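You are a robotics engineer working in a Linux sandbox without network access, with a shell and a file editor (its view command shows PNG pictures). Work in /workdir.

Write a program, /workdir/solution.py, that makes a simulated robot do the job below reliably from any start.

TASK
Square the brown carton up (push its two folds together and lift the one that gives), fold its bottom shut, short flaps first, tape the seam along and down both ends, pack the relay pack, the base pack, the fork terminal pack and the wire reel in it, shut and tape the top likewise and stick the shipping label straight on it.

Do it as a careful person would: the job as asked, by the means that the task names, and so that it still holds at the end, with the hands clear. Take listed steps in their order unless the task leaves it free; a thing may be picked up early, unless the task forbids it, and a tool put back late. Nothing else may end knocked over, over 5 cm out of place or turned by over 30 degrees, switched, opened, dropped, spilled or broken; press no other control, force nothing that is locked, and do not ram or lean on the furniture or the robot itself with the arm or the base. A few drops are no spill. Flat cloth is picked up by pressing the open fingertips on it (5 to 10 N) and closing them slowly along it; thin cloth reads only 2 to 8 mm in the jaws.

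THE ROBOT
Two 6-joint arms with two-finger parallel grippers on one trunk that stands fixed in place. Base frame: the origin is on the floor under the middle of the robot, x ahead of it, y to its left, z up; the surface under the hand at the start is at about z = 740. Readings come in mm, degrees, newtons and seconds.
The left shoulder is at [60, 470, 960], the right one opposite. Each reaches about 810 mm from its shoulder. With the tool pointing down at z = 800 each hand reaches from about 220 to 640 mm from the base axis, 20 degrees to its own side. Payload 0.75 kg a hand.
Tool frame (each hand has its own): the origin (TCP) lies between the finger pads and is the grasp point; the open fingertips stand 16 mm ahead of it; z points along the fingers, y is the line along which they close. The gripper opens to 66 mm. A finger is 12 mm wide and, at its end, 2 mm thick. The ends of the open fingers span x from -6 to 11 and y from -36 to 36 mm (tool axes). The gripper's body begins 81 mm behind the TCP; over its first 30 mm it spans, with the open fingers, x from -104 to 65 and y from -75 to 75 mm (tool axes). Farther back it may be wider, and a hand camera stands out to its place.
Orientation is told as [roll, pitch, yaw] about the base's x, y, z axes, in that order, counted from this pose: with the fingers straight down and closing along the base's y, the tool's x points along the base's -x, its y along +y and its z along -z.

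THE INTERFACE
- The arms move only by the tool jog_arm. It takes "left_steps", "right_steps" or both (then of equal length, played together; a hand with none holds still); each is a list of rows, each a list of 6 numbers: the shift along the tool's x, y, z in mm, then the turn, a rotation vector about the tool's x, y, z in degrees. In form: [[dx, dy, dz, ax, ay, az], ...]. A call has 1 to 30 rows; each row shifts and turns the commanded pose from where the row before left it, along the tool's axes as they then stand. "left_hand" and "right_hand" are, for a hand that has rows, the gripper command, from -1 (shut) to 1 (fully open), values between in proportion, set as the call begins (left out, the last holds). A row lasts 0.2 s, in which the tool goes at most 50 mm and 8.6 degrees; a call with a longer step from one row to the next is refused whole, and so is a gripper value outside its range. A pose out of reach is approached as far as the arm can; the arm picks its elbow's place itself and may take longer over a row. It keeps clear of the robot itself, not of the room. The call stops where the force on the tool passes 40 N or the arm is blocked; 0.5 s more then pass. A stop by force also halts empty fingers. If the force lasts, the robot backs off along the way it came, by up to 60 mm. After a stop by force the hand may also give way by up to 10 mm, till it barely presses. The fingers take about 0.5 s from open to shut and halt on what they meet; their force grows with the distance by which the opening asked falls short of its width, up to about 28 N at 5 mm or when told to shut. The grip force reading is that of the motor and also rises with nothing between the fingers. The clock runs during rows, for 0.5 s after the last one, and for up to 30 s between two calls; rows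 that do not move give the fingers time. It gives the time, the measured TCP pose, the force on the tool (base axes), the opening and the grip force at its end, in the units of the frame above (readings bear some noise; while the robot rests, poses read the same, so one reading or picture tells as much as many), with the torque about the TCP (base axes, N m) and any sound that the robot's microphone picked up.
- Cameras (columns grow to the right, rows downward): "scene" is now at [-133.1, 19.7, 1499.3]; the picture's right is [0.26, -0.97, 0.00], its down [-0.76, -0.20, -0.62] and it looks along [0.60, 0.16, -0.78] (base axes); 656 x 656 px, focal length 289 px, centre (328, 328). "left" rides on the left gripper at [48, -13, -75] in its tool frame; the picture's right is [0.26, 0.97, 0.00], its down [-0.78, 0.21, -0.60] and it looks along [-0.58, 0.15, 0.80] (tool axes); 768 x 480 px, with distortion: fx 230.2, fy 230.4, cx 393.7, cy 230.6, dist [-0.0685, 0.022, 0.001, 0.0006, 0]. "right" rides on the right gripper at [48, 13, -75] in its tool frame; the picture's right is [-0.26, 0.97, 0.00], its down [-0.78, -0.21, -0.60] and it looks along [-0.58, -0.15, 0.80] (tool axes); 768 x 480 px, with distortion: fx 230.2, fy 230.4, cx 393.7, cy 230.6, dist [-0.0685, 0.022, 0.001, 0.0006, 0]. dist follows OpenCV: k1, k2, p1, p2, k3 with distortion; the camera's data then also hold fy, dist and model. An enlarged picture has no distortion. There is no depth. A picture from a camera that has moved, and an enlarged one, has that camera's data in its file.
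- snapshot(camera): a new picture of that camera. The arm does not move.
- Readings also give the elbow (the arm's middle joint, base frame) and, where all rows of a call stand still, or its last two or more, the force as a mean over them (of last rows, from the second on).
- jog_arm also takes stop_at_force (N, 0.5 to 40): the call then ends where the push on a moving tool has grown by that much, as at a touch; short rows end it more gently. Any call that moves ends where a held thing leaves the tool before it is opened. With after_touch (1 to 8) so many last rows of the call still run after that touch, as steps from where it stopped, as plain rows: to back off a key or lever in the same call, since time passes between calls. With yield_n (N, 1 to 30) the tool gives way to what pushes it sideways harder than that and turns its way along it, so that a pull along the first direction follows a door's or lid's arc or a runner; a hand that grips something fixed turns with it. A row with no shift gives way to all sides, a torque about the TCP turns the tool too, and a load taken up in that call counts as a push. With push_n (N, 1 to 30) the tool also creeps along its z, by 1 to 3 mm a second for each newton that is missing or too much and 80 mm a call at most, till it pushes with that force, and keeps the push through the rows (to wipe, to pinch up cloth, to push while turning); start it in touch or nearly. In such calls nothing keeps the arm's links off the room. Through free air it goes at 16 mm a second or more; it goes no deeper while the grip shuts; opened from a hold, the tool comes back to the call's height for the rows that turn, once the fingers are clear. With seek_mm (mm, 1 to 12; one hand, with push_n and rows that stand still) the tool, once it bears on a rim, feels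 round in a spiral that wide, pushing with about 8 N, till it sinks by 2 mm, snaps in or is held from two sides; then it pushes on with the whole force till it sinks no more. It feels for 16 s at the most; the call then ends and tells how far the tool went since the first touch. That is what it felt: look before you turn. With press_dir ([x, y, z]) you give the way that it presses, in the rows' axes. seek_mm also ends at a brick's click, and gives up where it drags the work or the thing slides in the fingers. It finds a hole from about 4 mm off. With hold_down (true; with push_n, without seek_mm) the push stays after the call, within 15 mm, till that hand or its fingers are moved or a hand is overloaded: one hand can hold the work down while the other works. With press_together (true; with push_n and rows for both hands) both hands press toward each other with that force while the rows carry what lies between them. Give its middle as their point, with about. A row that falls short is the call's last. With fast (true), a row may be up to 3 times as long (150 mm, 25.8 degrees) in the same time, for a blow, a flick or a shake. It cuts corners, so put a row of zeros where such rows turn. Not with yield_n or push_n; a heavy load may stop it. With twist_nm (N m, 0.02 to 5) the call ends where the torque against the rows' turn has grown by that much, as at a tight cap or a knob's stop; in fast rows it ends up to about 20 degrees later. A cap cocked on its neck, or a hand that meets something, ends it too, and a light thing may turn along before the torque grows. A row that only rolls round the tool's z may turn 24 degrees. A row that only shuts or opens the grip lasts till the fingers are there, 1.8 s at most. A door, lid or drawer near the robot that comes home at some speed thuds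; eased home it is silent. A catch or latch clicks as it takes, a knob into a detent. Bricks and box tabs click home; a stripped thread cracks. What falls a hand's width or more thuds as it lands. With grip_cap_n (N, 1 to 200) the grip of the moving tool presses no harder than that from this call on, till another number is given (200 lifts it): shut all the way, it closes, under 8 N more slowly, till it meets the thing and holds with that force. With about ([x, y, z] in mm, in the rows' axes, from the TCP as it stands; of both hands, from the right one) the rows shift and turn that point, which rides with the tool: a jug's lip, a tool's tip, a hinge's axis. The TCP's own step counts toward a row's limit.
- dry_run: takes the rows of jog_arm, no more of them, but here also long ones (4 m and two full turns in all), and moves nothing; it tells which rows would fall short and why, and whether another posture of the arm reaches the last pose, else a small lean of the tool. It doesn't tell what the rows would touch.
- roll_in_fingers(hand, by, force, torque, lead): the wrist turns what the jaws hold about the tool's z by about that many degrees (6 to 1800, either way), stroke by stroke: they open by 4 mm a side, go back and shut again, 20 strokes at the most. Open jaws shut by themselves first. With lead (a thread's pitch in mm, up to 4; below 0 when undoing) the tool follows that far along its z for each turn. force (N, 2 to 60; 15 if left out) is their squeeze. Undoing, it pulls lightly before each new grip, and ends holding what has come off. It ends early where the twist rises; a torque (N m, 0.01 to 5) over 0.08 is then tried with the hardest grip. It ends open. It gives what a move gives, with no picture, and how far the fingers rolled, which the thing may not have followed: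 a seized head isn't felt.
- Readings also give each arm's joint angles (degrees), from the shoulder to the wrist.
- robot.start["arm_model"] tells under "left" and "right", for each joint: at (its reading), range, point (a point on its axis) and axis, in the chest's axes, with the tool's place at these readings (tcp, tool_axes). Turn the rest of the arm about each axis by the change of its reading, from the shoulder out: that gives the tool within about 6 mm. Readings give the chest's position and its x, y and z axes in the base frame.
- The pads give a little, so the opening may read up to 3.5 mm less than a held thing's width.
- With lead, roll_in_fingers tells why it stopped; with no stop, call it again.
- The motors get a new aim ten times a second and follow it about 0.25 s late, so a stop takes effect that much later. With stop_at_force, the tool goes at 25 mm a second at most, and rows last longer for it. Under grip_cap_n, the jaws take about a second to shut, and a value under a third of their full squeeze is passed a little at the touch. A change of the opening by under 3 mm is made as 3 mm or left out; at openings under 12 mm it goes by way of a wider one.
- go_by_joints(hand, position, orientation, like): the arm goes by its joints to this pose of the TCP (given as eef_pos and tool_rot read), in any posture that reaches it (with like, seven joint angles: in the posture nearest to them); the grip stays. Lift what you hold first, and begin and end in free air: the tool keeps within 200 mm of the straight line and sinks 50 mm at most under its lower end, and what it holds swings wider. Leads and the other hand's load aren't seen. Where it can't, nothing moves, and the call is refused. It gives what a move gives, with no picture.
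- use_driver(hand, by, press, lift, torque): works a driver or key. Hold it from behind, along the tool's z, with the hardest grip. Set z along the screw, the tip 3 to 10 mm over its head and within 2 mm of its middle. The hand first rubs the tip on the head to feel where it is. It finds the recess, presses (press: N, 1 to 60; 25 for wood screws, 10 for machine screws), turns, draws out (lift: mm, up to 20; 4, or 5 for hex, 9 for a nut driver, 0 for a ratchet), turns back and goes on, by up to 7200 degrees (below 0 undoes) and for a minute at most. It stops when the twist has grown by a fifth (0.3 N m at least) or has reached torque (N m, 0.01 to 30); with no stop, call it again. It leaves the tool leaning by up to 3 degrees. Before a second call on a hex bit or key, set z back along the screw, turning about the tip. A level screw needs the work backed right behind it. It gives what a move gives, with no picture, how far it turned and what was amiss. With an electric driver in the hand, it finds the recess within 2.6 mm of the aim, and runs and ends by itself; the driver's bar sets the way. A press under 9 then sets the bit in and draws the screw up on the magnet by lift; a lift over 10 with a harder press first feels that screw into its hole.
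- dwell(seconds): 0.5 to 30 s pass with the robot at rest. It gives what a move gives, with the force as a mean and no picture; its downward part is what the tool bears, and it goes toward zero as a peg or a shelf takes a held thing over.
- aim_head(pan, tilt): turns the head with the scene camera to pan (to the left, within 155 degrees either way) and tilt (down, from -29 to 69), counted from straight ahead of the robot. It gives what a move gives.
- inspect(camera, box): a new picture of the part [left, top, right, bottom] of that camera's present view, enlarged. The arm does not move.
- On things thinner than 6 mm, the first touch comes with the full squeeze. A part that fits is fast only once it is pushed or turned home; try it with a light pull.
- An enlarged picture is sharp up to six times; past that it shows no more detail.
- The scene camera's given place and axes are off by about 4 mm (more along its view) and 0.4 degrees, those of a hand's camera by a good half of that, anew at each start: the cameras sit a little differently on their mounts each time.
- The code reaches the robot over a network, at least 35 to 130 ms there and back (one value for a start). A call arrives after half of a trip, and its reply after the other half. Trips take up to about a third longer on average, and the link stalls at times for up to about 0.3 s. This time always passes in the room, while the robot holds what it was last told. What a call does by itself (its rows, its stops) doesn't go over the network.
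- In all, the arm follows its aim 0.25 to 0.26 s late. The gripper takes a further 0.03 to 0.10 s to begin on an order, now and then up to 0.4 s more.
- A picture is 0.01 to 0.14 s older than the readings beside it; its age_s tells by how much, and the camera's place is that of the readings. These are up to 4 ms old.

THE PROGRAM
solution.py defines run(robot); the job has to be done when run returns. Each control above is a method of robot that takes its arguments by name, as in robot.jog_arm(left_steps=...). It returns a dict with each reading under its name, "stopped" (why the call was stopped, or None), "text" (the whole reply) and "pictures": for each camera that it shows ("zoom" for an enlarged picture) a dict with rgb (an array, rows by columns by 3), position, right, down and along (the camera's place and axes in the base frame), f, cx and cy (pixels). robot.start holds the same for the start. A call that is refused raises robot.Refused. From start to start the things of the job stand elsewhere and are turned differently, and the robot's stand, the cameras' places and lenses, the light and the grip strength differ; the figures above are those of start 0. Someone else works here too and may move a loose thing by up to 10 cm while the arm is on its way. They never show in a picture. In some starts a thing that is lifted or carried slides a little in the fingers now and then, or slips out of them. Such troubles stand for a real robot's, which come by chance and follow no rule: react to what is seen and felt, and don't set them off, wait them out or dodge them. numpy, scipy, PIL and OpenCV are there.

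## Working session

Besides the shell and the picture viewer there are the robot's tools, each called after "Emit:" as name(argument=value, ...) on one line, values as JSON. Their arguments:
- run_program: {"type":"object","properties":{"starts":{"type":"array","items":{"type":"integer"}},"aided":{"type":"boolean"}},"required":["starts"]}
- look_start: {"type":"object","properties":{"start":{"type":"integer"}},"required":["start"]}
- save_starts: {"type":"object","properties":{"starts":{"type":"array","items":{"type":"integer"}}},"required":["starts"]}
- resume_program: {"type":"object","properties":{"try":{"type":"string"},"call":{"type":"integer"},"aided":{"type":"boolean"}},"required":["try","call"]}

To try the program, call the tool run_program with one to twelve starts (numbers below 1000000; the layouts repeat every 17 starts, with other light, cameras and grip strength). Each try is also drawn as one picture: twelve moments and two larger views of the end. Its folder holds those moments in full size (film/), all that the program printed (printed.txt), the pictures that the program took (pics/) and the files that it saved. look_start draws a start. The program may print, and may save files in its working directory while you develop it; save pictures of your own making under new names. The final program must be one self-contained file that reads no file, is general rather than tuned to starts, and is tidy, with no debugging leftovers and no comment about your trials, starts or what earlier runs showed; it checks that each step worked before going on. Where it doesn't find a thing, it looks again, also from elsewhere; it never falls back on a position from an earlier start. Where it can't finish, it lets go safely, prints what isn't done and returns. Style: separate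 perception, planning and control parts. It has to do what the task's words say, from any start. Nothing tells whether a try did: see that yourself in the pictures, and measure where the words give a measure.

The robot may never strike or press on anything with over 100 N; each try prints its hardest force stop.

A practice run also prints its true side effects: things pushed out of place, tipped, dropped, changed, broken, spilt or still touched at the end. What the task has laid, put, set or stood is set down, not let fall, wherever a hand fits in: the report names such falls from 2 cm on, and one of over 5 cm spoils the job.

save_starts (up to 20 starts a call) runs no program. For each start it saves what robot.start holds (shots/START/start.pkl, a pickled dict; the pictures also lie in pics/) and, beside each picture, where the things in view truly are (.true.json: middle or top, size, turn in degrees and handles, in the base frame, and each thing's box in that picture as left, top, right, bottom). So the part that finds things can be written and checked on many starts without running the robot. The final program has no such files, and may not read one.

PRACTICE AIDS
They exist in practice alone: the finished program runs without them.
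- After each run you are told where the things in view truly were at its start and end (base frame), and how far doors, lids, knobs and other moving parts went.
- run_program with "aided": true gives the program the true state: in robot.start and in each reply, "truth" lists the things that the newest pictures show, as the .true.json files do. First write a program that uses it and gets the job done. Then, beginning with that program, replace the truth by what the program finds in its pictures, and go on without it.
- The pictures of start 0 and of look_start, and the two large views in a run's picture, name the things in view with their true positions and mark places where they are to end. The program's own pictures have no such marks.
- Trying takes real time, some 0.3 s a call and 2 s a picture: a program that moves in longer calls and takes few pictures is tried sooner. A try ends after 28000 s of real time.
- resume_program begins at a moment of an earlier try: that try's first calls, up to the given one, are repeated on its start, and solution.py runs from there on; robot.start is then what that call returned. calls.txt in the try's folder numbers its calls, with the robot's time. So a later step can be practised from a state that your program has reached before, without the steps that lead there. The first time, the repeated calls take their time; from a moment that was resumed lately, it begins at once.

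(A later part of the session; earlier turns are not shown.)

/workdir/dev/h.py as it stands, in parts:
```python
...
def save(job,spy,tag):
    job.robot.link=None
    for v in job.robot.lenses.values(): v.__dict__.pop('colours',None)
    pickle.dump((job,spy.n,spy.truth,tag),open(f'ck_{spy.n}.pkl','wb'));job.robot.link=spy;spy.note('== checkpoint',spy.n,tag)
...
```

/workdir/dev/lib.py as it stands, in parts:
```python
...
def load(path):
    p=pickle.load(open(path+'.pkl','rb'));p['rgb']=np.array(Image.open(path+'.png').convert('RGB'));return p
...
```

View /workdir/runs/121_start255/film.png

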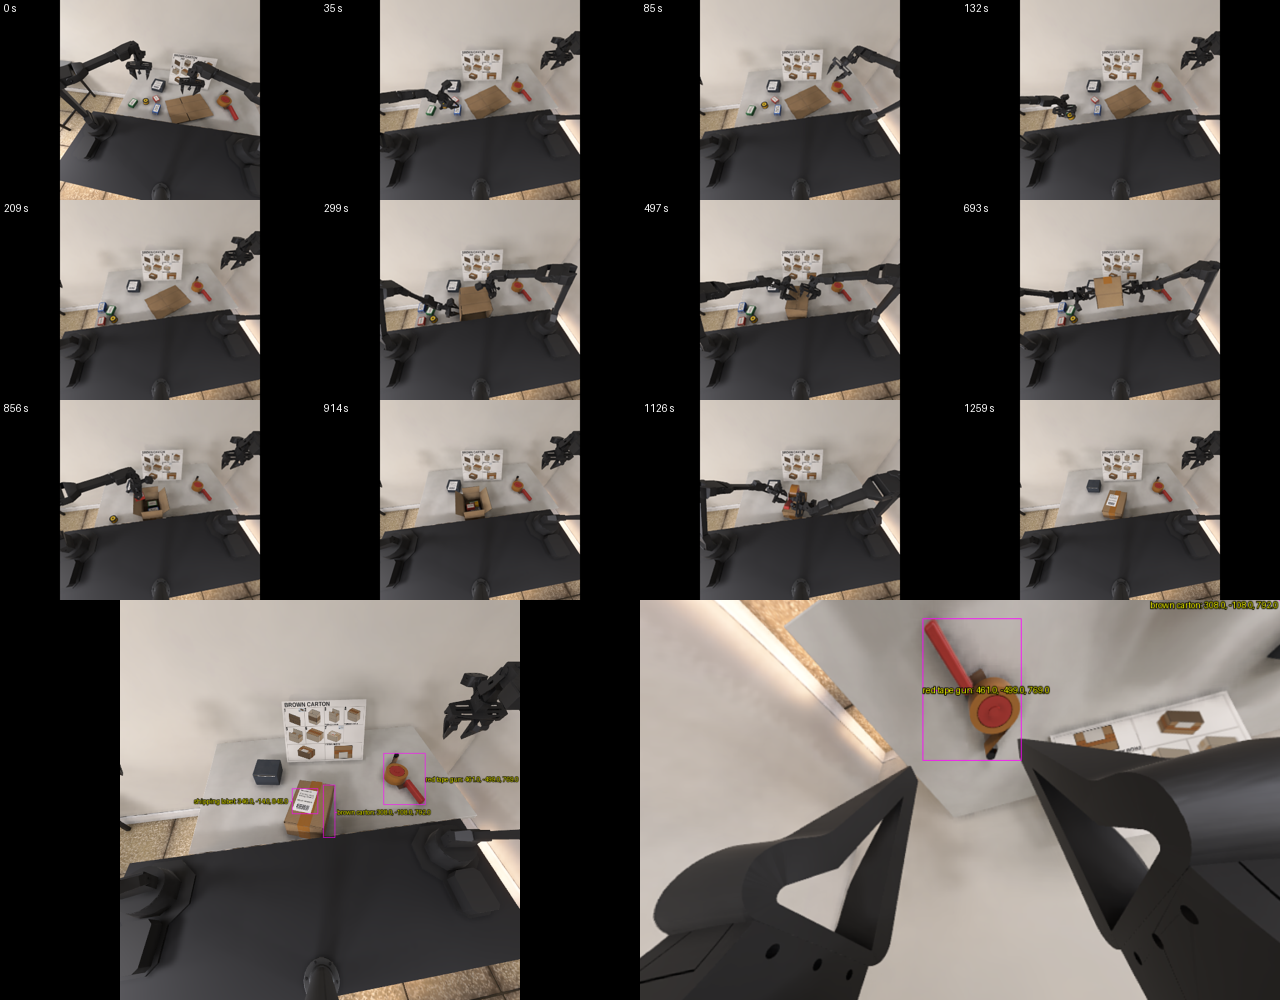

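```bash
cd /workdir; head -12 runs/121_start254/calls.txt; cat runs/121_start254/pics/648_zoom.json | head -c 600; cat > dev/ends.py <<'E'
"""montage of the last close-up of each unaided run"""
import sys,glob,os
from PIL import Image,ImageDraw
runs=sorted(glob.glob(f'/workdir/runs/{sys.argv[1]}*'));w=400;W=Image.new('RGB',(4*w,((len(runs)+3)//4)*w));d=ImageDraw.Draw(W)
for k,r in enumerate(runs):
    f=sorted(glob.glob(r+'/pics/*_zoom.png'),key=lambda f:int(os.path.basename(f).split('_')[0]))[-1]
    i=Image.open(f).convert('RGB');s=min(i.size)*.8;c=(i.width/2,i.height/2);i=i.crop((c[0]-s/2,c[1]-s/2,c[0]+s/2,c[1]+s/2)).resize((w,w),Image.LANCZOS)
    W.paste(i,((k%4)*w,(k//4)*w));d.text(((k%4)*w+3,(k//4)*w+3),r[-3:],fill=(255,255,0),stroke_width=1,stroke_fill=(0,0,0))
W.save('/workdir/v/a.png')
E
python3 dev/ends.py 121
```

```text
1 1.7 s jog_arm
2 3.7 s go_by_joints
3 5.2 s go_by_joints
4 6.8 s go_by_joints
5 8.1 s go_by_joints
6 9.3 s aim_head
7 9.3 s snapshot
8 9.4 s snapshot
9 9.6 s snapshot
10 9.7 s inspect
11 10.1 s inspect
12 10.4 s inspect
{"position": [-133.8, -10.4, 1495.9], "right": [-0.1407, -0.9901, 0.0], "down": [-0.8004, 0.1138, -0.5885], "along": [0.5827, -0.0828, -0.8085], "f": 1470.6, "cx": 336.7, "cy": 243.8, "age_s": 0.094}
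```

View /workdir/v/a.png

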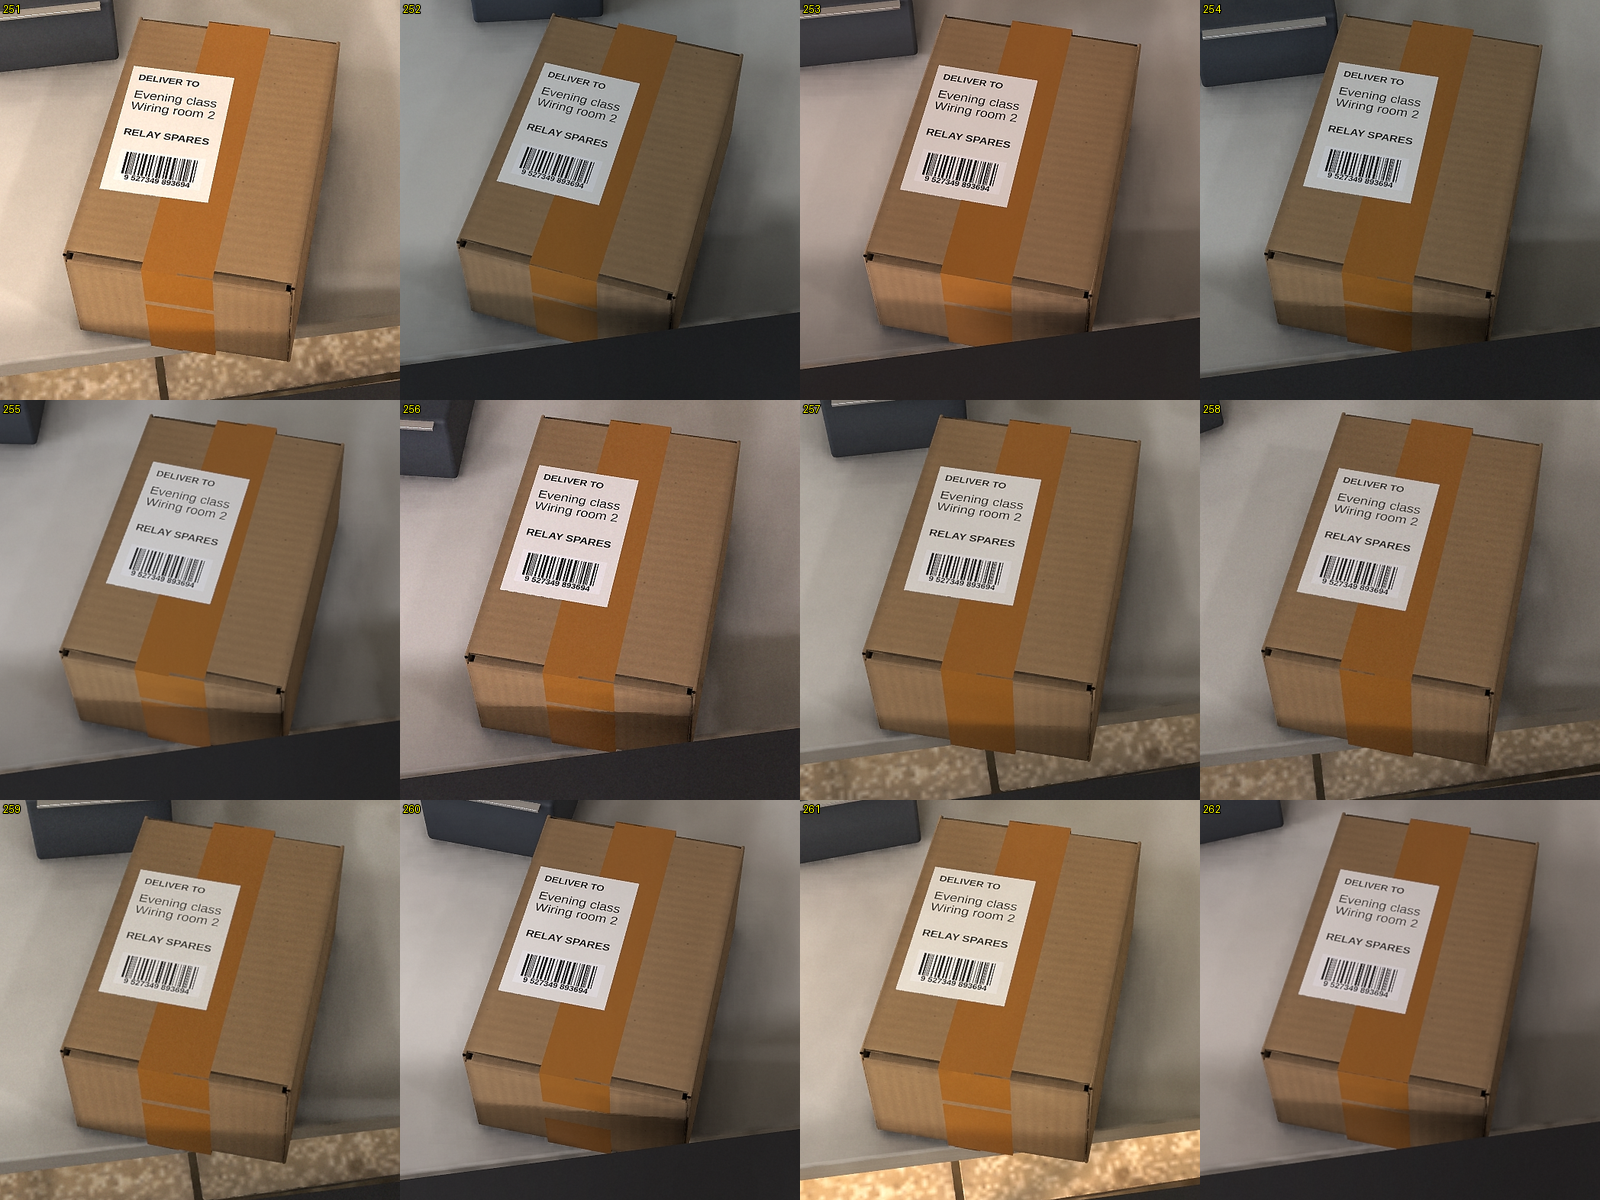

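```bash
cd /workdir; grep -v " s \(jog_arm\|go_by_joints\|inspect\|dwell\|snapshot\|aim_head\)$" runs/121_start260/calls.txt | head; python3 - <<'E'
import glob,os,json
from PIL import Image,ImageDraw
def zooms(r): return sorted(glob.glob(f'/workdir/runs/121_start{r}/pics/*_zoom.png'),key=lambda f:int(os.path.basename(f).split('_')[0]))
for r in (260,255):
    Z=zooms(r);print(r,len(Z),[int(os.path.basename(f).split('_')[0]) for f in Z][20:])
Z=zooms(260)[24:];w=130;W=Image.new('RGB',(12*w,((len(Z)+11)//12)*w));d=ImageDraw.Draw(W)
for k,f in enumerate(Z):
    W.paste(Image.open(f).convert('RGB').resize((w,w),Image.LANCZOS),((k%12)*w,(k//12)*w));d.text(((k%12)*w+2,(k//12)*w+2),os.path.basename(f)[:3],fill=(255,255,0),stroke_width=1,stroke_fill=(0,0,0))
W.save('/workdir/v/a.png')
E
```

```text
260 124 [85, 86, 87, 88, 89, 90, 91, 92, 93, 94, 95, 96, 97, 98, 103, 112, 113, 122, 131, 132, 138, 147, 148, 151, 160, 163, 164, 166, 167, 168, 183, 184, 210, 211, 223, 241, 247, 256, 264, 265, 278, 279, 302, 303, 318, 319, 328, 334, 335, 338, 351, 353, 356, 365, 398, 399, 400, 401, 413, 414, 435, 436, 437, 440, 453, 454, 455, 456, 459, 470, 471, 472, 473, 477, 491, 492, 493, 494, 498, 511, 512, 513, 529, 530, 544, 545, 554, 561, 562, 566, 579, 581, 584, 592, 625, 626, 628, 629, 630, 641, 650, 651, 660, 661]
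255 123 [86, 87, 88, 89, 90, 91, 92, 93, 94, 95, 96, 97, 98, 99, 104, 114, 115, 120, 129, 130, 134, 143, 147, 148, 149, 150, 151, 163, 174, 175, 191, 197, 206, 214, 215, 229, 230, 251, 252, 268, 269, 278, 286, 287, 291, 303, 305, 308, 318, 351, 352, 353, 354, 367, 368, 389, 390, 391, 395, 406, 407, 408, 409, 412, 424, 425, 426, 427, 430, 443, 444, 445, 446, 449, 462, 463, 464, 467, 468, 471, 472, 488, 489, 503, 504, 514, 520, 521, 526, 538, 540, 543, 551, 585, 586, 587, 588, 589, 597, 606, 607, 616, 617]
```

View /workdir/v/a.png

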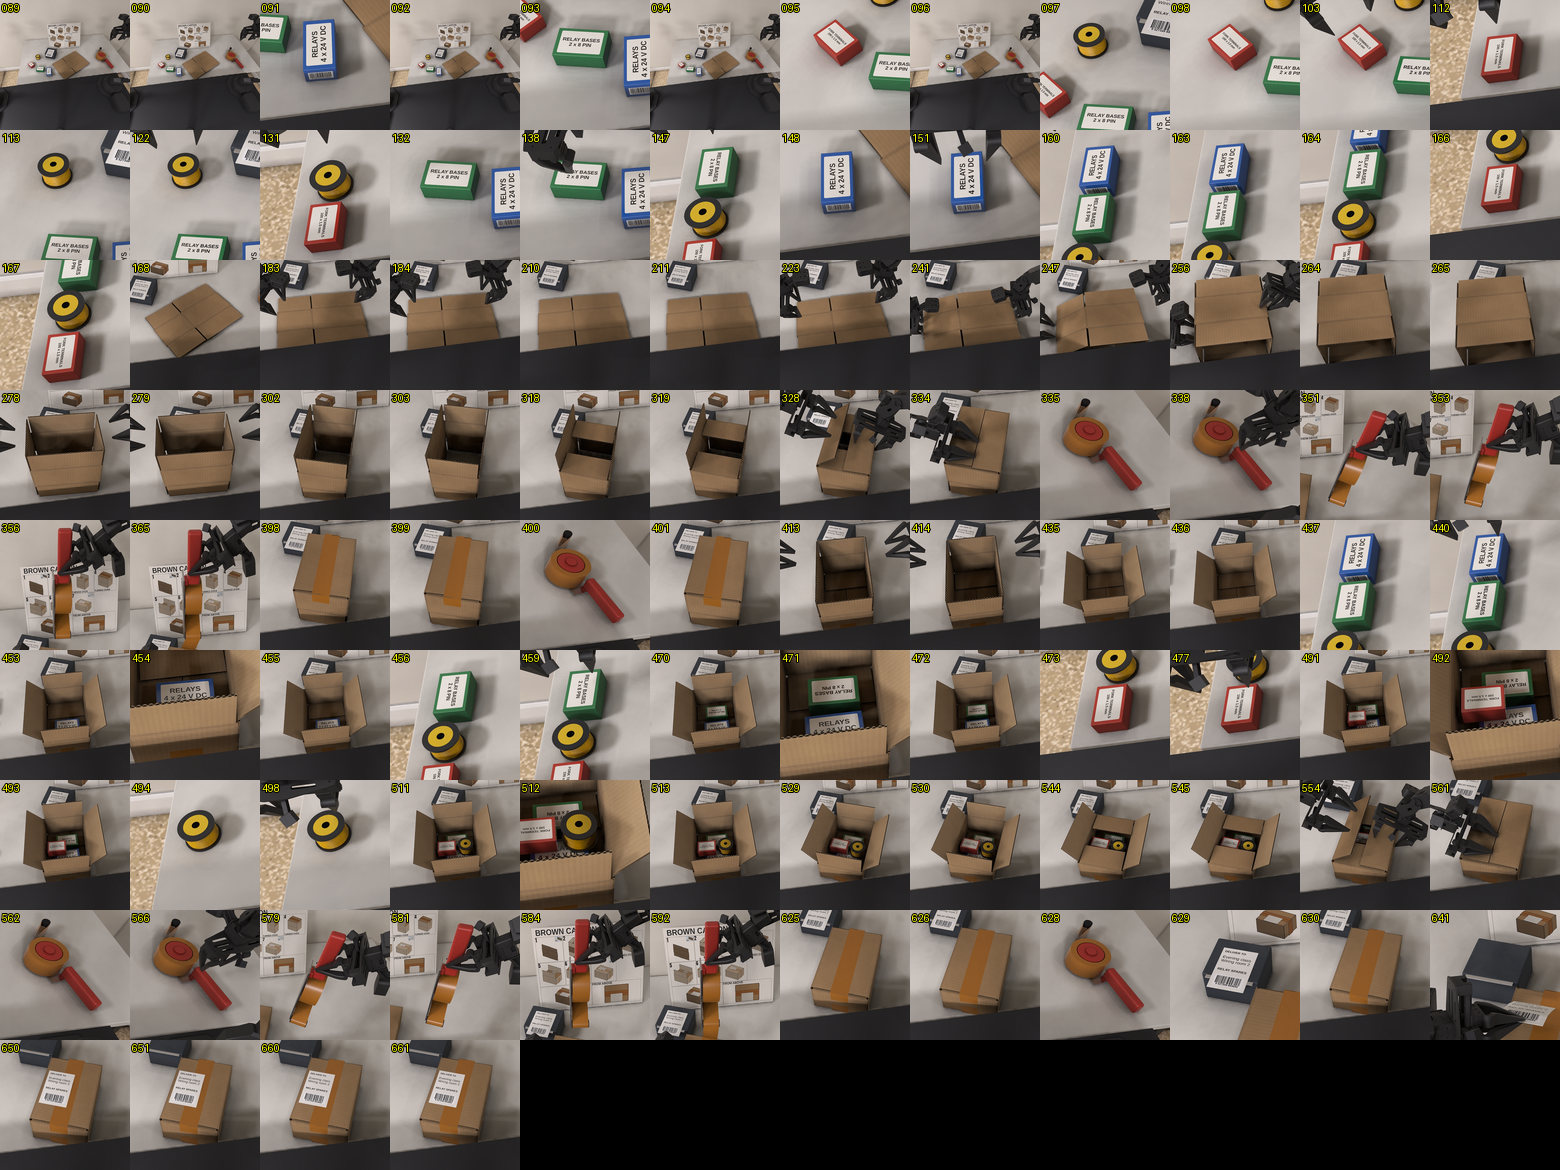

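```bash
cd /workdir; python3 - <<'E'
import glob,os,json,numpy as np
from PIL import Image,ImageDraw
def zooms(r): return sorted(glob.glob(f'/workdir/runs/121_start{r}/pics/*_zoom.png'),key=lambda f:int(os.path.basename(f).split('_')[0]))
rows=[]
for r in (254,255,257):
    Z=zooms(r);rows.append(Z[-32:-20])
w=200;W=Image.new('RGB',(8*w,6*w));d=ImageDraw.Draw(W)
for j,Z in enumerate(rows):
  for k,f in enumerate(Z):
    xy=((k%6)*w,(2*j+k//6)*w);W.paste(Image.open(f).convert('RGB').resize((w,w),Image.LANCZOS),xy);d.text((xy[0]+2,xy[1]+2),f.split('/')[-3][-3:]+' '+os.path.basename(f)[:3],fill=(255,255,0),stroke_width=1,stroke_fill=(0,0,0))
for j,r in enumerate((260,253,256)):
    i=Image.open(zooms(r)[-1]).convert('RGB');a,b=i.size;W.paste(i.crop((a*.2,b*.5,a*.7,b*.92)).resize((2*w,2*w),Image.LANCZOS),(6*w,2*j*w));d.text((6*w+2,2*j*w+2),str(r),fill=(255,255,0),stroke_width=1,stroke_fill=(0,0,0))
W.save('/workdir/v/a.png')
E
```

```text
(no output)
```

View /workdir/v/a.png

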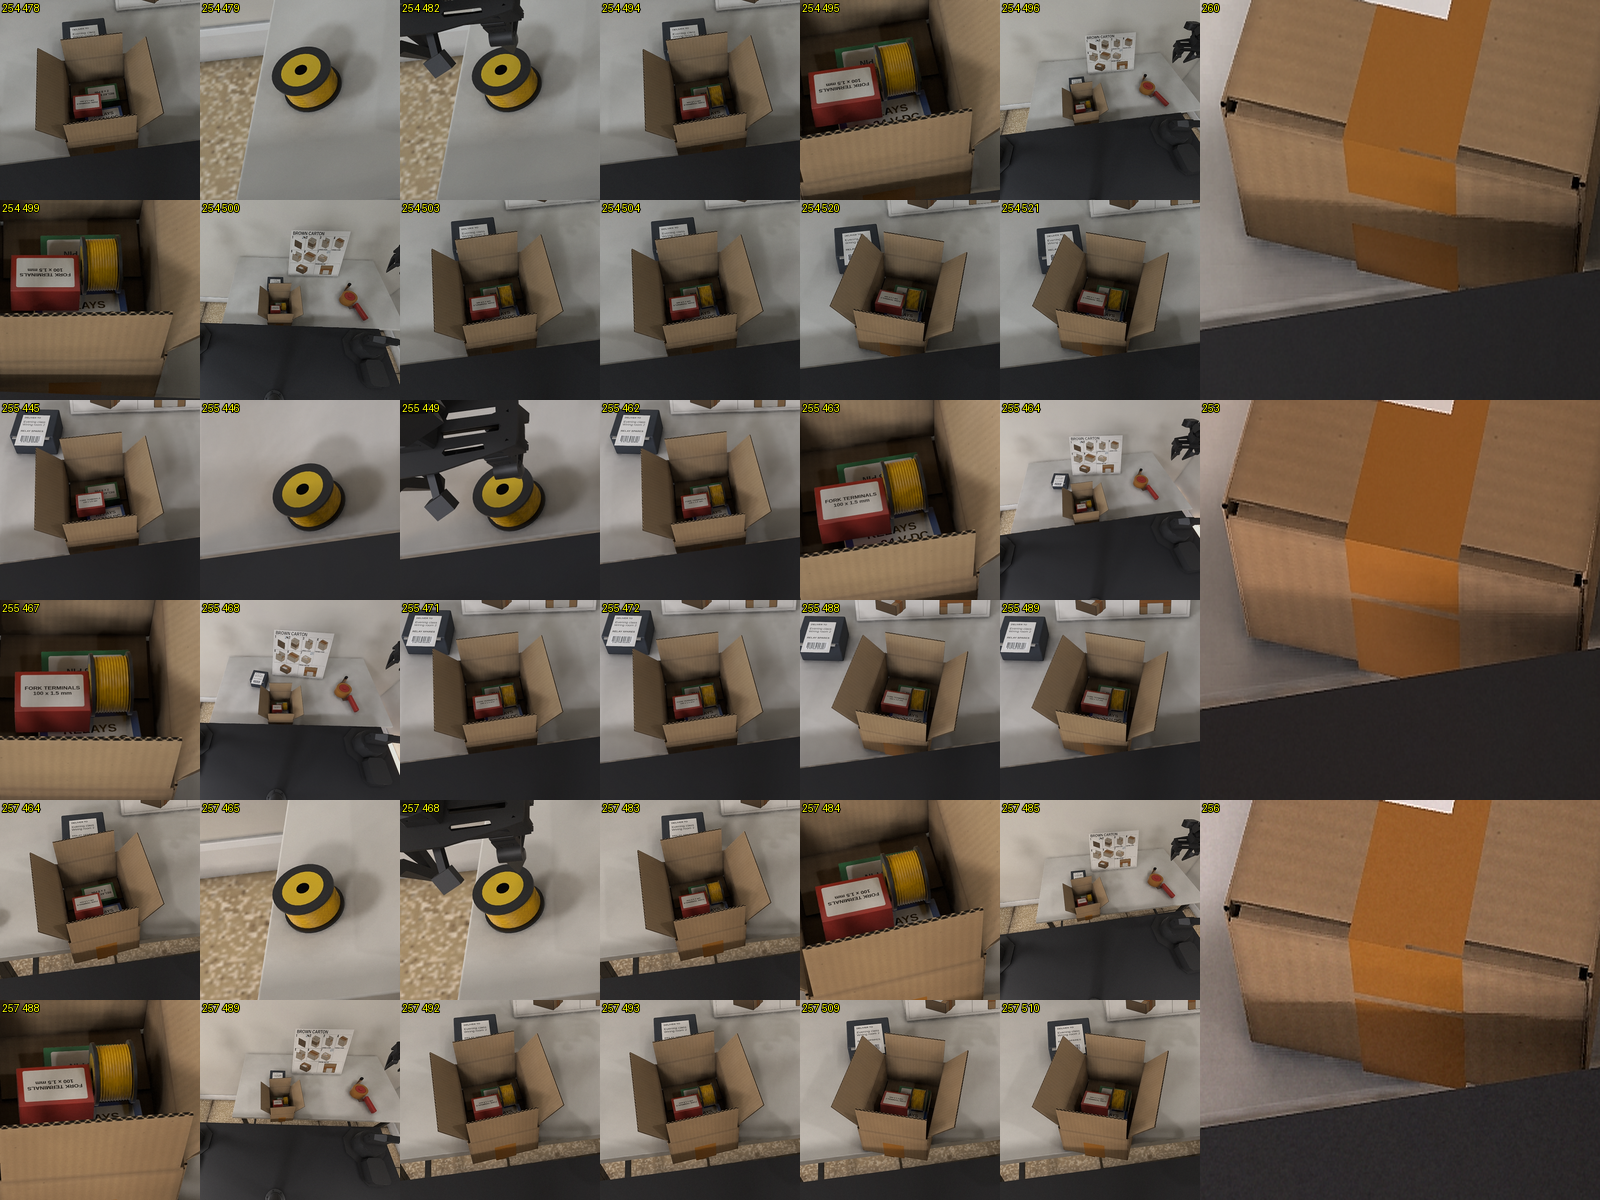

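```bash
cd /workdir; cat src/46_tape.py src/47_packing.py; cat dev/tp.py; python3 - <<'E'
import glob,pickle,sys
sys.path.insert(0,'/workdir/dev');import sol
for r in sorted(glob.glob('/workdir/runs/1[012]*_start*')):
    c=sorted(glob.glob(r+'/ck_*.pkl'),key=lambda f:int(f.split('_')[-1][:-4]))
    if not c: continue
    try: job,n,T,tag=pickle.load(open(c[-1],'rb'))
    except Exception as e: continue
    if tag>=15 and 'wire reel' in T and T['wire reel']['centre'][2]>802: print(r[-12:],T['wire reel']['centre'],T['wire reel'].get('tilt'))
E
```

```text
# ----------------------------------------------------------------------------------------------
# Planning: the tape gun
# ----------------------------------------------------------------------------------------------

GUN_WIDTH, GUN_WEIGHT, ROLLER_FORCE = 21, 4.2, 3.8
GUN_CREEP = 13  # It is set down head first and slides forward as it levels out.
ROLLER_OVERSEEN = 4  # From steeply above, the roller seems this much lower than it is.
GUN_CLOUD = np.vstack([GUN_WITH_TAPE[:, ::3].reshape(-1, 3),
                       *(np.linspace((75, 35, z), (150, -42, z), 7) for z in (-24, 0, 24))])
Stroke = namedtuple("Stroke", "coming rolling going give")


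def on_gun_handle(lean):
    """The handle lies on the finger pads; any deeper in the hand it would twist."""
    return shift(-49, -16, -1) @ ry(180 - lean) @ TIPS_FROM_TCP


GUN_TAKEN, GUN_HANGING = on_gun_handle(8), on_gun_handle(35)


def rolling_gun(rim, x, up, trail, y=0):
    """The gun upright with its roller at a place along the seam, and its handle leaned toward the near end."""
    return rim @ shift(x, y, up) @ ry(-trail) @ pointing((0, 0, 0), -Y, -Z) @ shift(*-ROLLER)


def gun_beside(carton):
    return rolling_gun(carton.pose, -10, 200, 0, -190)


def over_far_end(rim):
    return place(rim, (HALF_LENGTH + 10, 0, 50))


def showing_gun(roller, camera):
    """The gun upright and edge-on to the camera, so that its side plate does not hide the tape."""
    ahead, left, _ = roller - camera[:3, 3]
    return rolling_gun(shift(*roller) @ rz(math.degrees(math.atan2(left, ahead)) + 3), 0, 0, 0)


def tape_strokes(rim, hold, aside=0, stray=0):
    """The roller goes up the far wall, along the seam in two stretches, and down the near wall.

    The gun gives by turning in the fingers, which takes its roller down on the far wall and ahead on the top.
    The push on the far wall makes the roller stray to the left, and it swings back on its way to the near wall.
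    """
    end, top, ahead = HALF_LENGTH + CARD + ROLLER_RADIUS, CARD / 2 + ROLLER_RADIUS, rim[:3, 0]
    on_top = 58, -(ROLLER_FORCE + 0.6) * Z, -Z - 0.85 * ahead

    def hand(x, up, trail):
        left = np.interp(x, (-end, -HALF_LENGTH, 58, 95, end - 4), (-0.1 * stray, -1.5 - 0.55 * stray,
                                                                   -2 - 0.8 * stray, -3.5 - 0.8 * stray, -4.5))
        return rolling_gun(rim, x, up, trail, left + aside) @ hold

    def stroke(trail, push, give, *parts):
        coming, rolling, going = ([hand(x, up, trail) for x, up in part] for part in parts)
        return Stroke(coming, [Press(pose, push) for pose in rolling], going, give)

    return {"far end": stroke(0, -ROLLER_FORCE * ahead, 0.2 * Z - ahead, [(end + 14, 45), (end + 14, -44)],
                              [(end - 4, -43), (end - 4, -5)], [(end + 8, -4), (end + 5, 36)]),
            "first stretch": stroke(*on_top, [(98, 40)], [(96, top - 6), (60, top - 6)], []),
            "second stretch": stroke(*on_top, [], [(58, top - 12), (-HALF_LENGTH, top - 12)], []),
            "near end": stroke(68, ROLLER_FORCE * ahead, ahead, [(-end - 16, 20), (-end - 16, -16)],
                               [(-end, -18), (-end, -44)], [(-end - 14, -36), (-end - 10, 50)])}


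def steadying_path(rim):
    """The left hand leaves the seam and presses beside it, so that the roller does not shift the carton."""
    over = [on_long_flap(rim @ shift(x), "left", 90, radius, off, slope)
            for x, radius, off, slope in ((-52, 85, 30, 22), (-5, 25, 30, 30), (-5, 25, 11, 30))]
    return [*over[:-1], Press(over[-1], -10 * Z)]


# ----------------------------------------------------------------------------------------------
# Planning: packing and labelling
# ----------------------------------------------------------------------------------------------

# Two layers in the middle leave room at the ends for the short flaps to be creased.
Berth = namedtuple("Berth", "position lean slack least_share")
PACKING = {"relay pack": Berth((-26, -5, 5), -8, 11, 0.004),
           "base pack": Berth((36, -5, 5), -8, 25, 0.01),
           "fork terminal pack": Berth((0, 27, 42), 0, 13, 0.03),
           "wire reel": Berth((0, -37, 42), -12, 6.5, 0.015)}
OVER_FLAPS = 205

LABEL_PINCH = pointing((2, 8, 0), (cos(25), 0, -sin(25)), -Y) @ ry(52) @ TIPS_FROM_TCP
LABEL_PLACE = shift(0, 29, CARD / 2)


def in_berth(carton, x, y, z):
    """An item across the carton, tilted so that the hand above it clears the short flaps."""
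    return carton.pose @ shift(x, y, z) @ ry((np.clip(x, -24, 24) - x) / 2) @ rz(-90)


def lowering_path(name, thing, carton):
    """An item comes down a little outside its berth, clear of its neighbour, and then closes up to it."""
    (x, y, z), lean, *_ = PACKING[name]
    way = [(x / 2, y, OVER_FLAPS), (1.25 * x, 1.17 * y, z + 55), (1.25 * x, 1.17 * y, z + 8), (x, y, z + 4), (x, y, z)]
    path = [in_berth(carton, *position) @ item_hold(thing, 0, lean) for position in way]
    return [*path[:-1], Press(path[-1], -2 * Z)]


def flap_room(carton):
    return Thing(carton.pose @ shift(z=125), (2 * HALF_LENGTH, 2 * HALF_WIDTH + 104, 50))


def plan_packing(name, thing, carton, obstacles):
    """The left hand's grasp on an item, and its way from there into the item's berth."""
    lean, lowering = PACKING[name].lean, lowering_path(name, thing, carton)
    if carton.holds(thing.pose):
        grasp = in_berth(carton, *carton.local(thing.pose)) @ item_hold(thing, 0, lean)
        return grasp, [shift(z=50) @ grasp, *lowering[1:]]
    plans = []
    for cost, *angles in item_grasps("left", thing, obstacles, lean + np.array([0, -7, 7, -14]), (0, -10, 10)):
        grasp = thing.pose @ item_hold(thing, *angles)
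        path = [grasp, shift(z=OVER_FLAPS - 15) @ grasp, *lowering]
        if path_margin("left", best_posture("left", path), path) > 8:
            room = clearance(poses_along(path[:2]), hand_cloud(66), [flap_room(carton)])
            plans.append((cost + abs(angles[1] - lean) / 3 + max(0, 12 - room), grasp, path[1:]))
    if not plans:
        raise Setback(f"the {name} cannot be taken where it lies")
    return min(plans, key=lambda plan: plan[0])[1:]


def peeling_path(label):
    """The left hand takes the label by its overhanging end and draws it up and off."""
    way = ((30, 30, 70), (22, 30, 6), (0, 0, 2), (10, 0, 32), (50, 0, 115), (70, 0, 150))
    return [label @ shift(2 - LABEL_LENGTH / 2 - back, aside, FEEDER_HEIGHT + up) @ LABEL_PINCH
            for back, aside, up in way]


def laying_path(carton):
    """The label's hanging end touches down first; the hand then keeps it taut, and at last slips out from under it."""
    taut = LABEL_LENGTH - 2
    way = [(92, 120), (92, 85), *((math.sqrt(taut ** 2 - up ** 2), up) for up in (64, 48, 32, 18)),
           (152, 22), (175, 90)]
    return [carton.rim @ LABEL_PLACE @ shift(LABEL_LENGTH / 2 - back, 0, up) @ LABEL_PINCH for back, up in way]


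def dabbing_path(label):
    """The open fingertips press the label down along its length."""
    touches = [label @ from_side("left", (x, 0, 2), 55) for x in (20, 0, -20)]
    return [waypoint for touch in touches
            for waypoint in (shift(z=14) @ touch, touch, Press(touch, -8 * Z), touch, shift(z=14) @ touch)]


"""tape summary per taping: est/true y and z at stroke ends"""
import sys,re,glob
for f in sorted(glob.glob(f'/workdir/runs/{sys.argv[1]}*/log.txt')):
    runs=[];last=None
    for l in open(f):
        if 'take_gun' in l and (not runs or runs[-1]): runs.append([])
        m=re.search(r' (roll|run_tape):(\d+).*rol\[([^]]*)\].*TRUE\[([^]]*)\] d(\S+) lean(\S+)',l)
        if m:
            e,t=[list(map(int,x.split())) for x in m.group(3,4)];h=''.join(w[0] for w in re.findall('rip|snap|thud',l))
            if runs[-1] and runs[-1][-1][0]==m[2]: h=runs[-1].pop()[5]+h
            runs[-1].append((m[2],e,t,m[5],m[6],h,m[1]))
    for r in runs:
        if not r: continue
        L=sorted({int(x[0]) for x in r if x[6]=='roll'})[-3:];r=[x for x in r if int(x[0]) in L]
        print(f.split('/')[-2][-3:],' | '.join(f"{t[0]},{t[2]} y{e[1]}/{t[1]} d{d} {ln.split('/')[1]}° {h}".strip() for _,e,t,d,ln,h,_ in r))
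101_start118 [317.0, -96.0, 806.0] 90
102_start118 [327.0, -110.0, 805.0] 90
103_start135 [336.0, -119.0, 805.0] 90
105_start136 [332.0, -87.0, 805.0] 90
109_start138 [374.0, -82.0, 806.0] 90
109_start152 [333.0, -120.0, 806.0] 89
109_start155 [363.0, -100.0, 806.0] 90
109_start174 [377.0, -94.0, 805.0] 90
118_start206 [364.0, -103.0, 806.0] 90
118_start214 [368.0, -91.0, 806.0] 89
118_start220 [342.0, -109.0, 806.0] 90
118_start227 [380.0, -103.0, 805.0] 83
119_start220 [334.0, -106.0, 805.0] 90
119_start237 [325.0, -133.0, 803.0] 79
```

```bash
cd /workdir; sed -n 1,151p src/42_room.py
```

```text
# ----------------------------------------------------------------------------------------------
# Planning: room on the table
# ----------------------------------------------------------------------------------------------

def fixtures(bench, label, gun):
    """Boxes around what has to stay where it is."""
    gun = gun @ shift(z=-GUN_HEIGHT)
    return [Thing(label @ shift(26), (118, 120, FEEDER_HEIGHT)),
            Thing(label, (LABEL_LENGTH, LABEL_WIDTH, FEEDER_HEIGHT)),
            Thing(gun @ shift(34, 10), (96, 104, 58)), Thing(gun @ shift(0, -33), (308, 58, 54)),
            Thing(on_table(bench.far + 50, 0, 0), (100, 900, 320)), Thing(on_table(22, 0, 0, 45), (300, 1200, 48))]


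def gaps(points, things):
    """The distance from each point to the nearest thing, below 0 inside one."""
    nearest = np.full(np.shape(points)[:-1], 1000.0)
    for pose, size in things:
        beyond = np.abs(place(inverse(pose), points) - size[2] / 2 * Z) - np.divide(size, 2)
        nearest = np.minimum(nearest, np.linalg.norm(np.maximum(beyond, 0), axis=-1) + np.minimum(beyond.max(-1), 0))
    return nearest


def lattice(*spans, spacing=22):
    return block(*(np.linspace(low, high, math.ceil(abs(high - low) / spacing) + 1) for low, high in spans))


FLAT_CLOUD = lattice((-127, 127), (-261, 111), (8, 8), spacing=12)


def box_cloud(size):
    return lattice((-size[0] / 2, size[0] / 2), (-size[1] / 2, size[1] / 2), (0, size[2]))


@functools.cache
def hand_cloud(opening):
    fingers = [block((-6 - 0.18 * back, 11 + 0.14 * back), (-1, 1), (-back,)) * (1, opening / 2 + 3 + 0.4 * back, 1)
               for back in range(0, 97, 16)]
    return np.vstack([*fingers, lattice((-25, 25), (-75, 75), (-97, -97), spacing=50), HAND_BODY[4:],
                      block((-78, -52, 45), (-22, 22), (-103,))])


def poses_along(path, spacing=25):
    path = list(map(pose_of, path))
    return path[:1] + [blend(start, end, share) for start, end in itertools.pairwise(path)
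                       for share in np.linspace(0, 1, rows_needed(start, end, spacing, 15) + 1)[1:]]


def clearance(poses, cloud, things):
    return gaps(np.array([place(pose, cloud) for pose in poses]), things).min()


def item_hold(thing, spin, lean, tilt=0):
    """A hand's pose on an item, in the item's frame: leaned about the line of closing, and tilted across it."""
    height = max(thing.size[2] - 4, 24 + 33 * sin(abs(tilt)) / 2)
    return shift(z=height) @ rz(spin) @ rx(tilt) @ ry(180 + lean) @ TIPS_FROM_TCP


def way_in(pose):
    return [shift(z=15) @ pose @ shift(z=-45), pose @ shift(z=-30), pose]


def item_grasps(hand, thing, obstacles, leans=(0, -15, 15, -30, 30, -45, 45), tilts=(0, -10, 10, -20, 20)):
    """The ways for a hand to take an item, as (cost, spin, lean, tilt), the best first."""
    spins = range(0, 360, 30 if thing.size[0] == thing.size[1] else 180)
    options = []
    for spin, lean, tilt in itertools.product(spins, leans, tilts):
        pose = thing.pose @ item_hold(thing, spin, lean, tilt)
        if spare_reach(hand, shift(z=10) @ pose) > 0 and max(map(joint_margin, postures(hand, pose))) > 12:
            room = min(clearance(way_in(pose), hand_cloud(66), obstacles), lowest_point(pose) - TABLE + 6)
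            options.append((abs(lean) / 15 + abs(tilt) / 5 + max(0, 7 - room), spin, lean, tilt))
    return sorted(option for option in options if option[0] < 14)


def aside_merit(x, inner_edge):
    return np.minimum(inner_edge, 290) - 0.04 * x - 2 * np.maximum(0, x - 590)


def places_aside(thing, bench, obstacles):
    """Free places for an item, with room for the fingers, as (merit, pose), the farthest out of the way first."""
    cloud = np.vstack([box_cloud(thing.size), block((-12, 12), (-44, 44), (25,))])
    grid = block(np.arange(bench.near + 36, 600, 6), np.arange(bench.left - 38, -60, -4), (0,))
    options = []
    for yaw in (0, 90):
        half = np.abs(place(rz(yaw), np.divide(thing.size, 2)))
        spots = grid[(grid[:, 0] - half[0] > bench.near + 14) & (grid[:, 1] + half[1] < bench.left - 12)]
        spots = spots[gaps(spots[:, None] + place(on_table(0, 0, yaw), cloud), obstacles).min(1) > 12]
        options += [(aside_merit(x, y - half[1]) - yaw / 9 - y / 100, x, y, yaw) for x, y, _ in spots]
    return [(merit, on_table(*spot)) for merit, *spot in sorted(options, reverse=True)]


def carrying_way(thing, goal, obstacles):
    """The lowest way for an item to another place that clears what stands between."""
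    for height in (18, 58, 95):
        way = [shift(z=height) @ thing.pose, shift(z=height) @ goal]
        if clearance(poses_along(way), box_cloud(np.add(thing.size, (0, 30, 0))), obstacles) > 12:
            break
    return way + [shift(z=8) @ goal, goal]


def sliding_path(hand, thing, hold, obstacles):
    """An item that is held askew would slip if it were lifted, so it is first slid into easier reach."""
    cloud = box_cloud(np.add(thing.size, (0, 30, 0)))
    room = min(8, clearance([thing.pose], cloud, obstacles) - 1)
    goals = [shift(*offset) @ thing.pose for offset in block(range(-60, 1, 10), range(-60, 61, 10), (0,))]
    goals = [goal for goal in goals if clearance(poses_along([thing.pose, goal]), cloud, obstacles) > room]
    goal = max(goals, key=lambda goal: spare_reach(hand, goal @ hold))
    return [blend(thing.pose, goal, share) @ hold for share in (0, 0.5, 1)]


def plan_setting_aside(thing, bench, others, fixed):
    """The hand, grasp and way that get an item further out of the carton's way, or None if it is well placed."""
    obstacles = others + fixed
    finger_room = [Thing(other.pose, (20, 76, 30)) for other in others]
    needed = aside_merit(thing.pose[0, 3], place(thing.pose, box_cloud(thing.size))[:, 1].min()) + 16
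    places = [(merit, goal @ rz(turn)) for merit, goal in places_aside(thing, bench, obstacles + finger_room)
              if merit > needed for turn in (0, 180)]
    if not places:
        return None
    grasps = sorted((cost + 2.5 * (hand == "right"), hand, *angles)
                    for hand in SIDE for cost, *angles in item_grasps(hand, thing, obstacles)[:6])
    if grasps and abs(grasps[0][-1]) > 10:
        hand, hold = grasps[0][1], item_hold(thing, *grasps[0][2:])
        return hand, thing.pose @ hold, sliding_path(hand, thing, hold, obstacles)
    plans = []
    for cost, hand, spin, lean, tilt in grasps:
        grasp, hold = thing.pose @ item_hold(thing, spin, lean, tilt), item_hold(thing, spin // 180 * 180, lean)
        held = Thing(thing.pose @ rz(spin % 180), thing.size)
        goals = (option for option in places if hand == grasps[0][1] and spare_reach(hand, option[1] @ hold) > 12)
        for merit, goal in itertools.islice(goals, 4):
            path = [pose @ hold for pose in carrying_way(held, goal, obstacles)]
            if path_margin(hand, best_posture(hand, [grasp, *path]), [grasp, *path]) > 10:
                tight = max(0, 10 - clearance(poses_along(path), hand_cloud(66), fixed))
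                turn = length(step_between(grasp, path[-1])[3:])
                plans.append((merit - 5 * cost - tight - turn / 60, hand, grasp, path))
    if not plans and needed < 160:
        raise Setback("no hand can take an item out of the way")
    return max(plans, key=lambda plan: plan[0])[1:] if plans else None


def dragging_way(start, goal, obstacles):
    """The flat carton's way to its place, by the detour that keeps it clearest of other things."""
    def cost(way):
        tightness = [max(0, 20 - clearance([pose], FLAT_CLOUD, obstacles)) for pose in poses_along(way, 10)]
        return np.square(tightness).sum() + len(tightness)

    first, last = (np.r_[pose[:2, 3], yaw_of(pose)] for pose in (start, goal))
    detours = [first + (last - first) * shares - retreat
               for retreat in ((0, 0, 0), (15, 50, 0)) for shares in block((0.5, 1, 0), (0.5, 0.2, 0.8), (0.5, 1, 0))]
    return min(([start, on_table(*detour), goal] for detour in detours), key=cost)
```

```bash
cd /workdir; cmp solution.py dev/sol_120.py && echo same; wc -l solution.py; python3 dev/lint.py; ls | head -50
```

```text
same
2429 solution.py
2430 lines
dev
pics
runs
shots
solution.py
src
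start0
v
```

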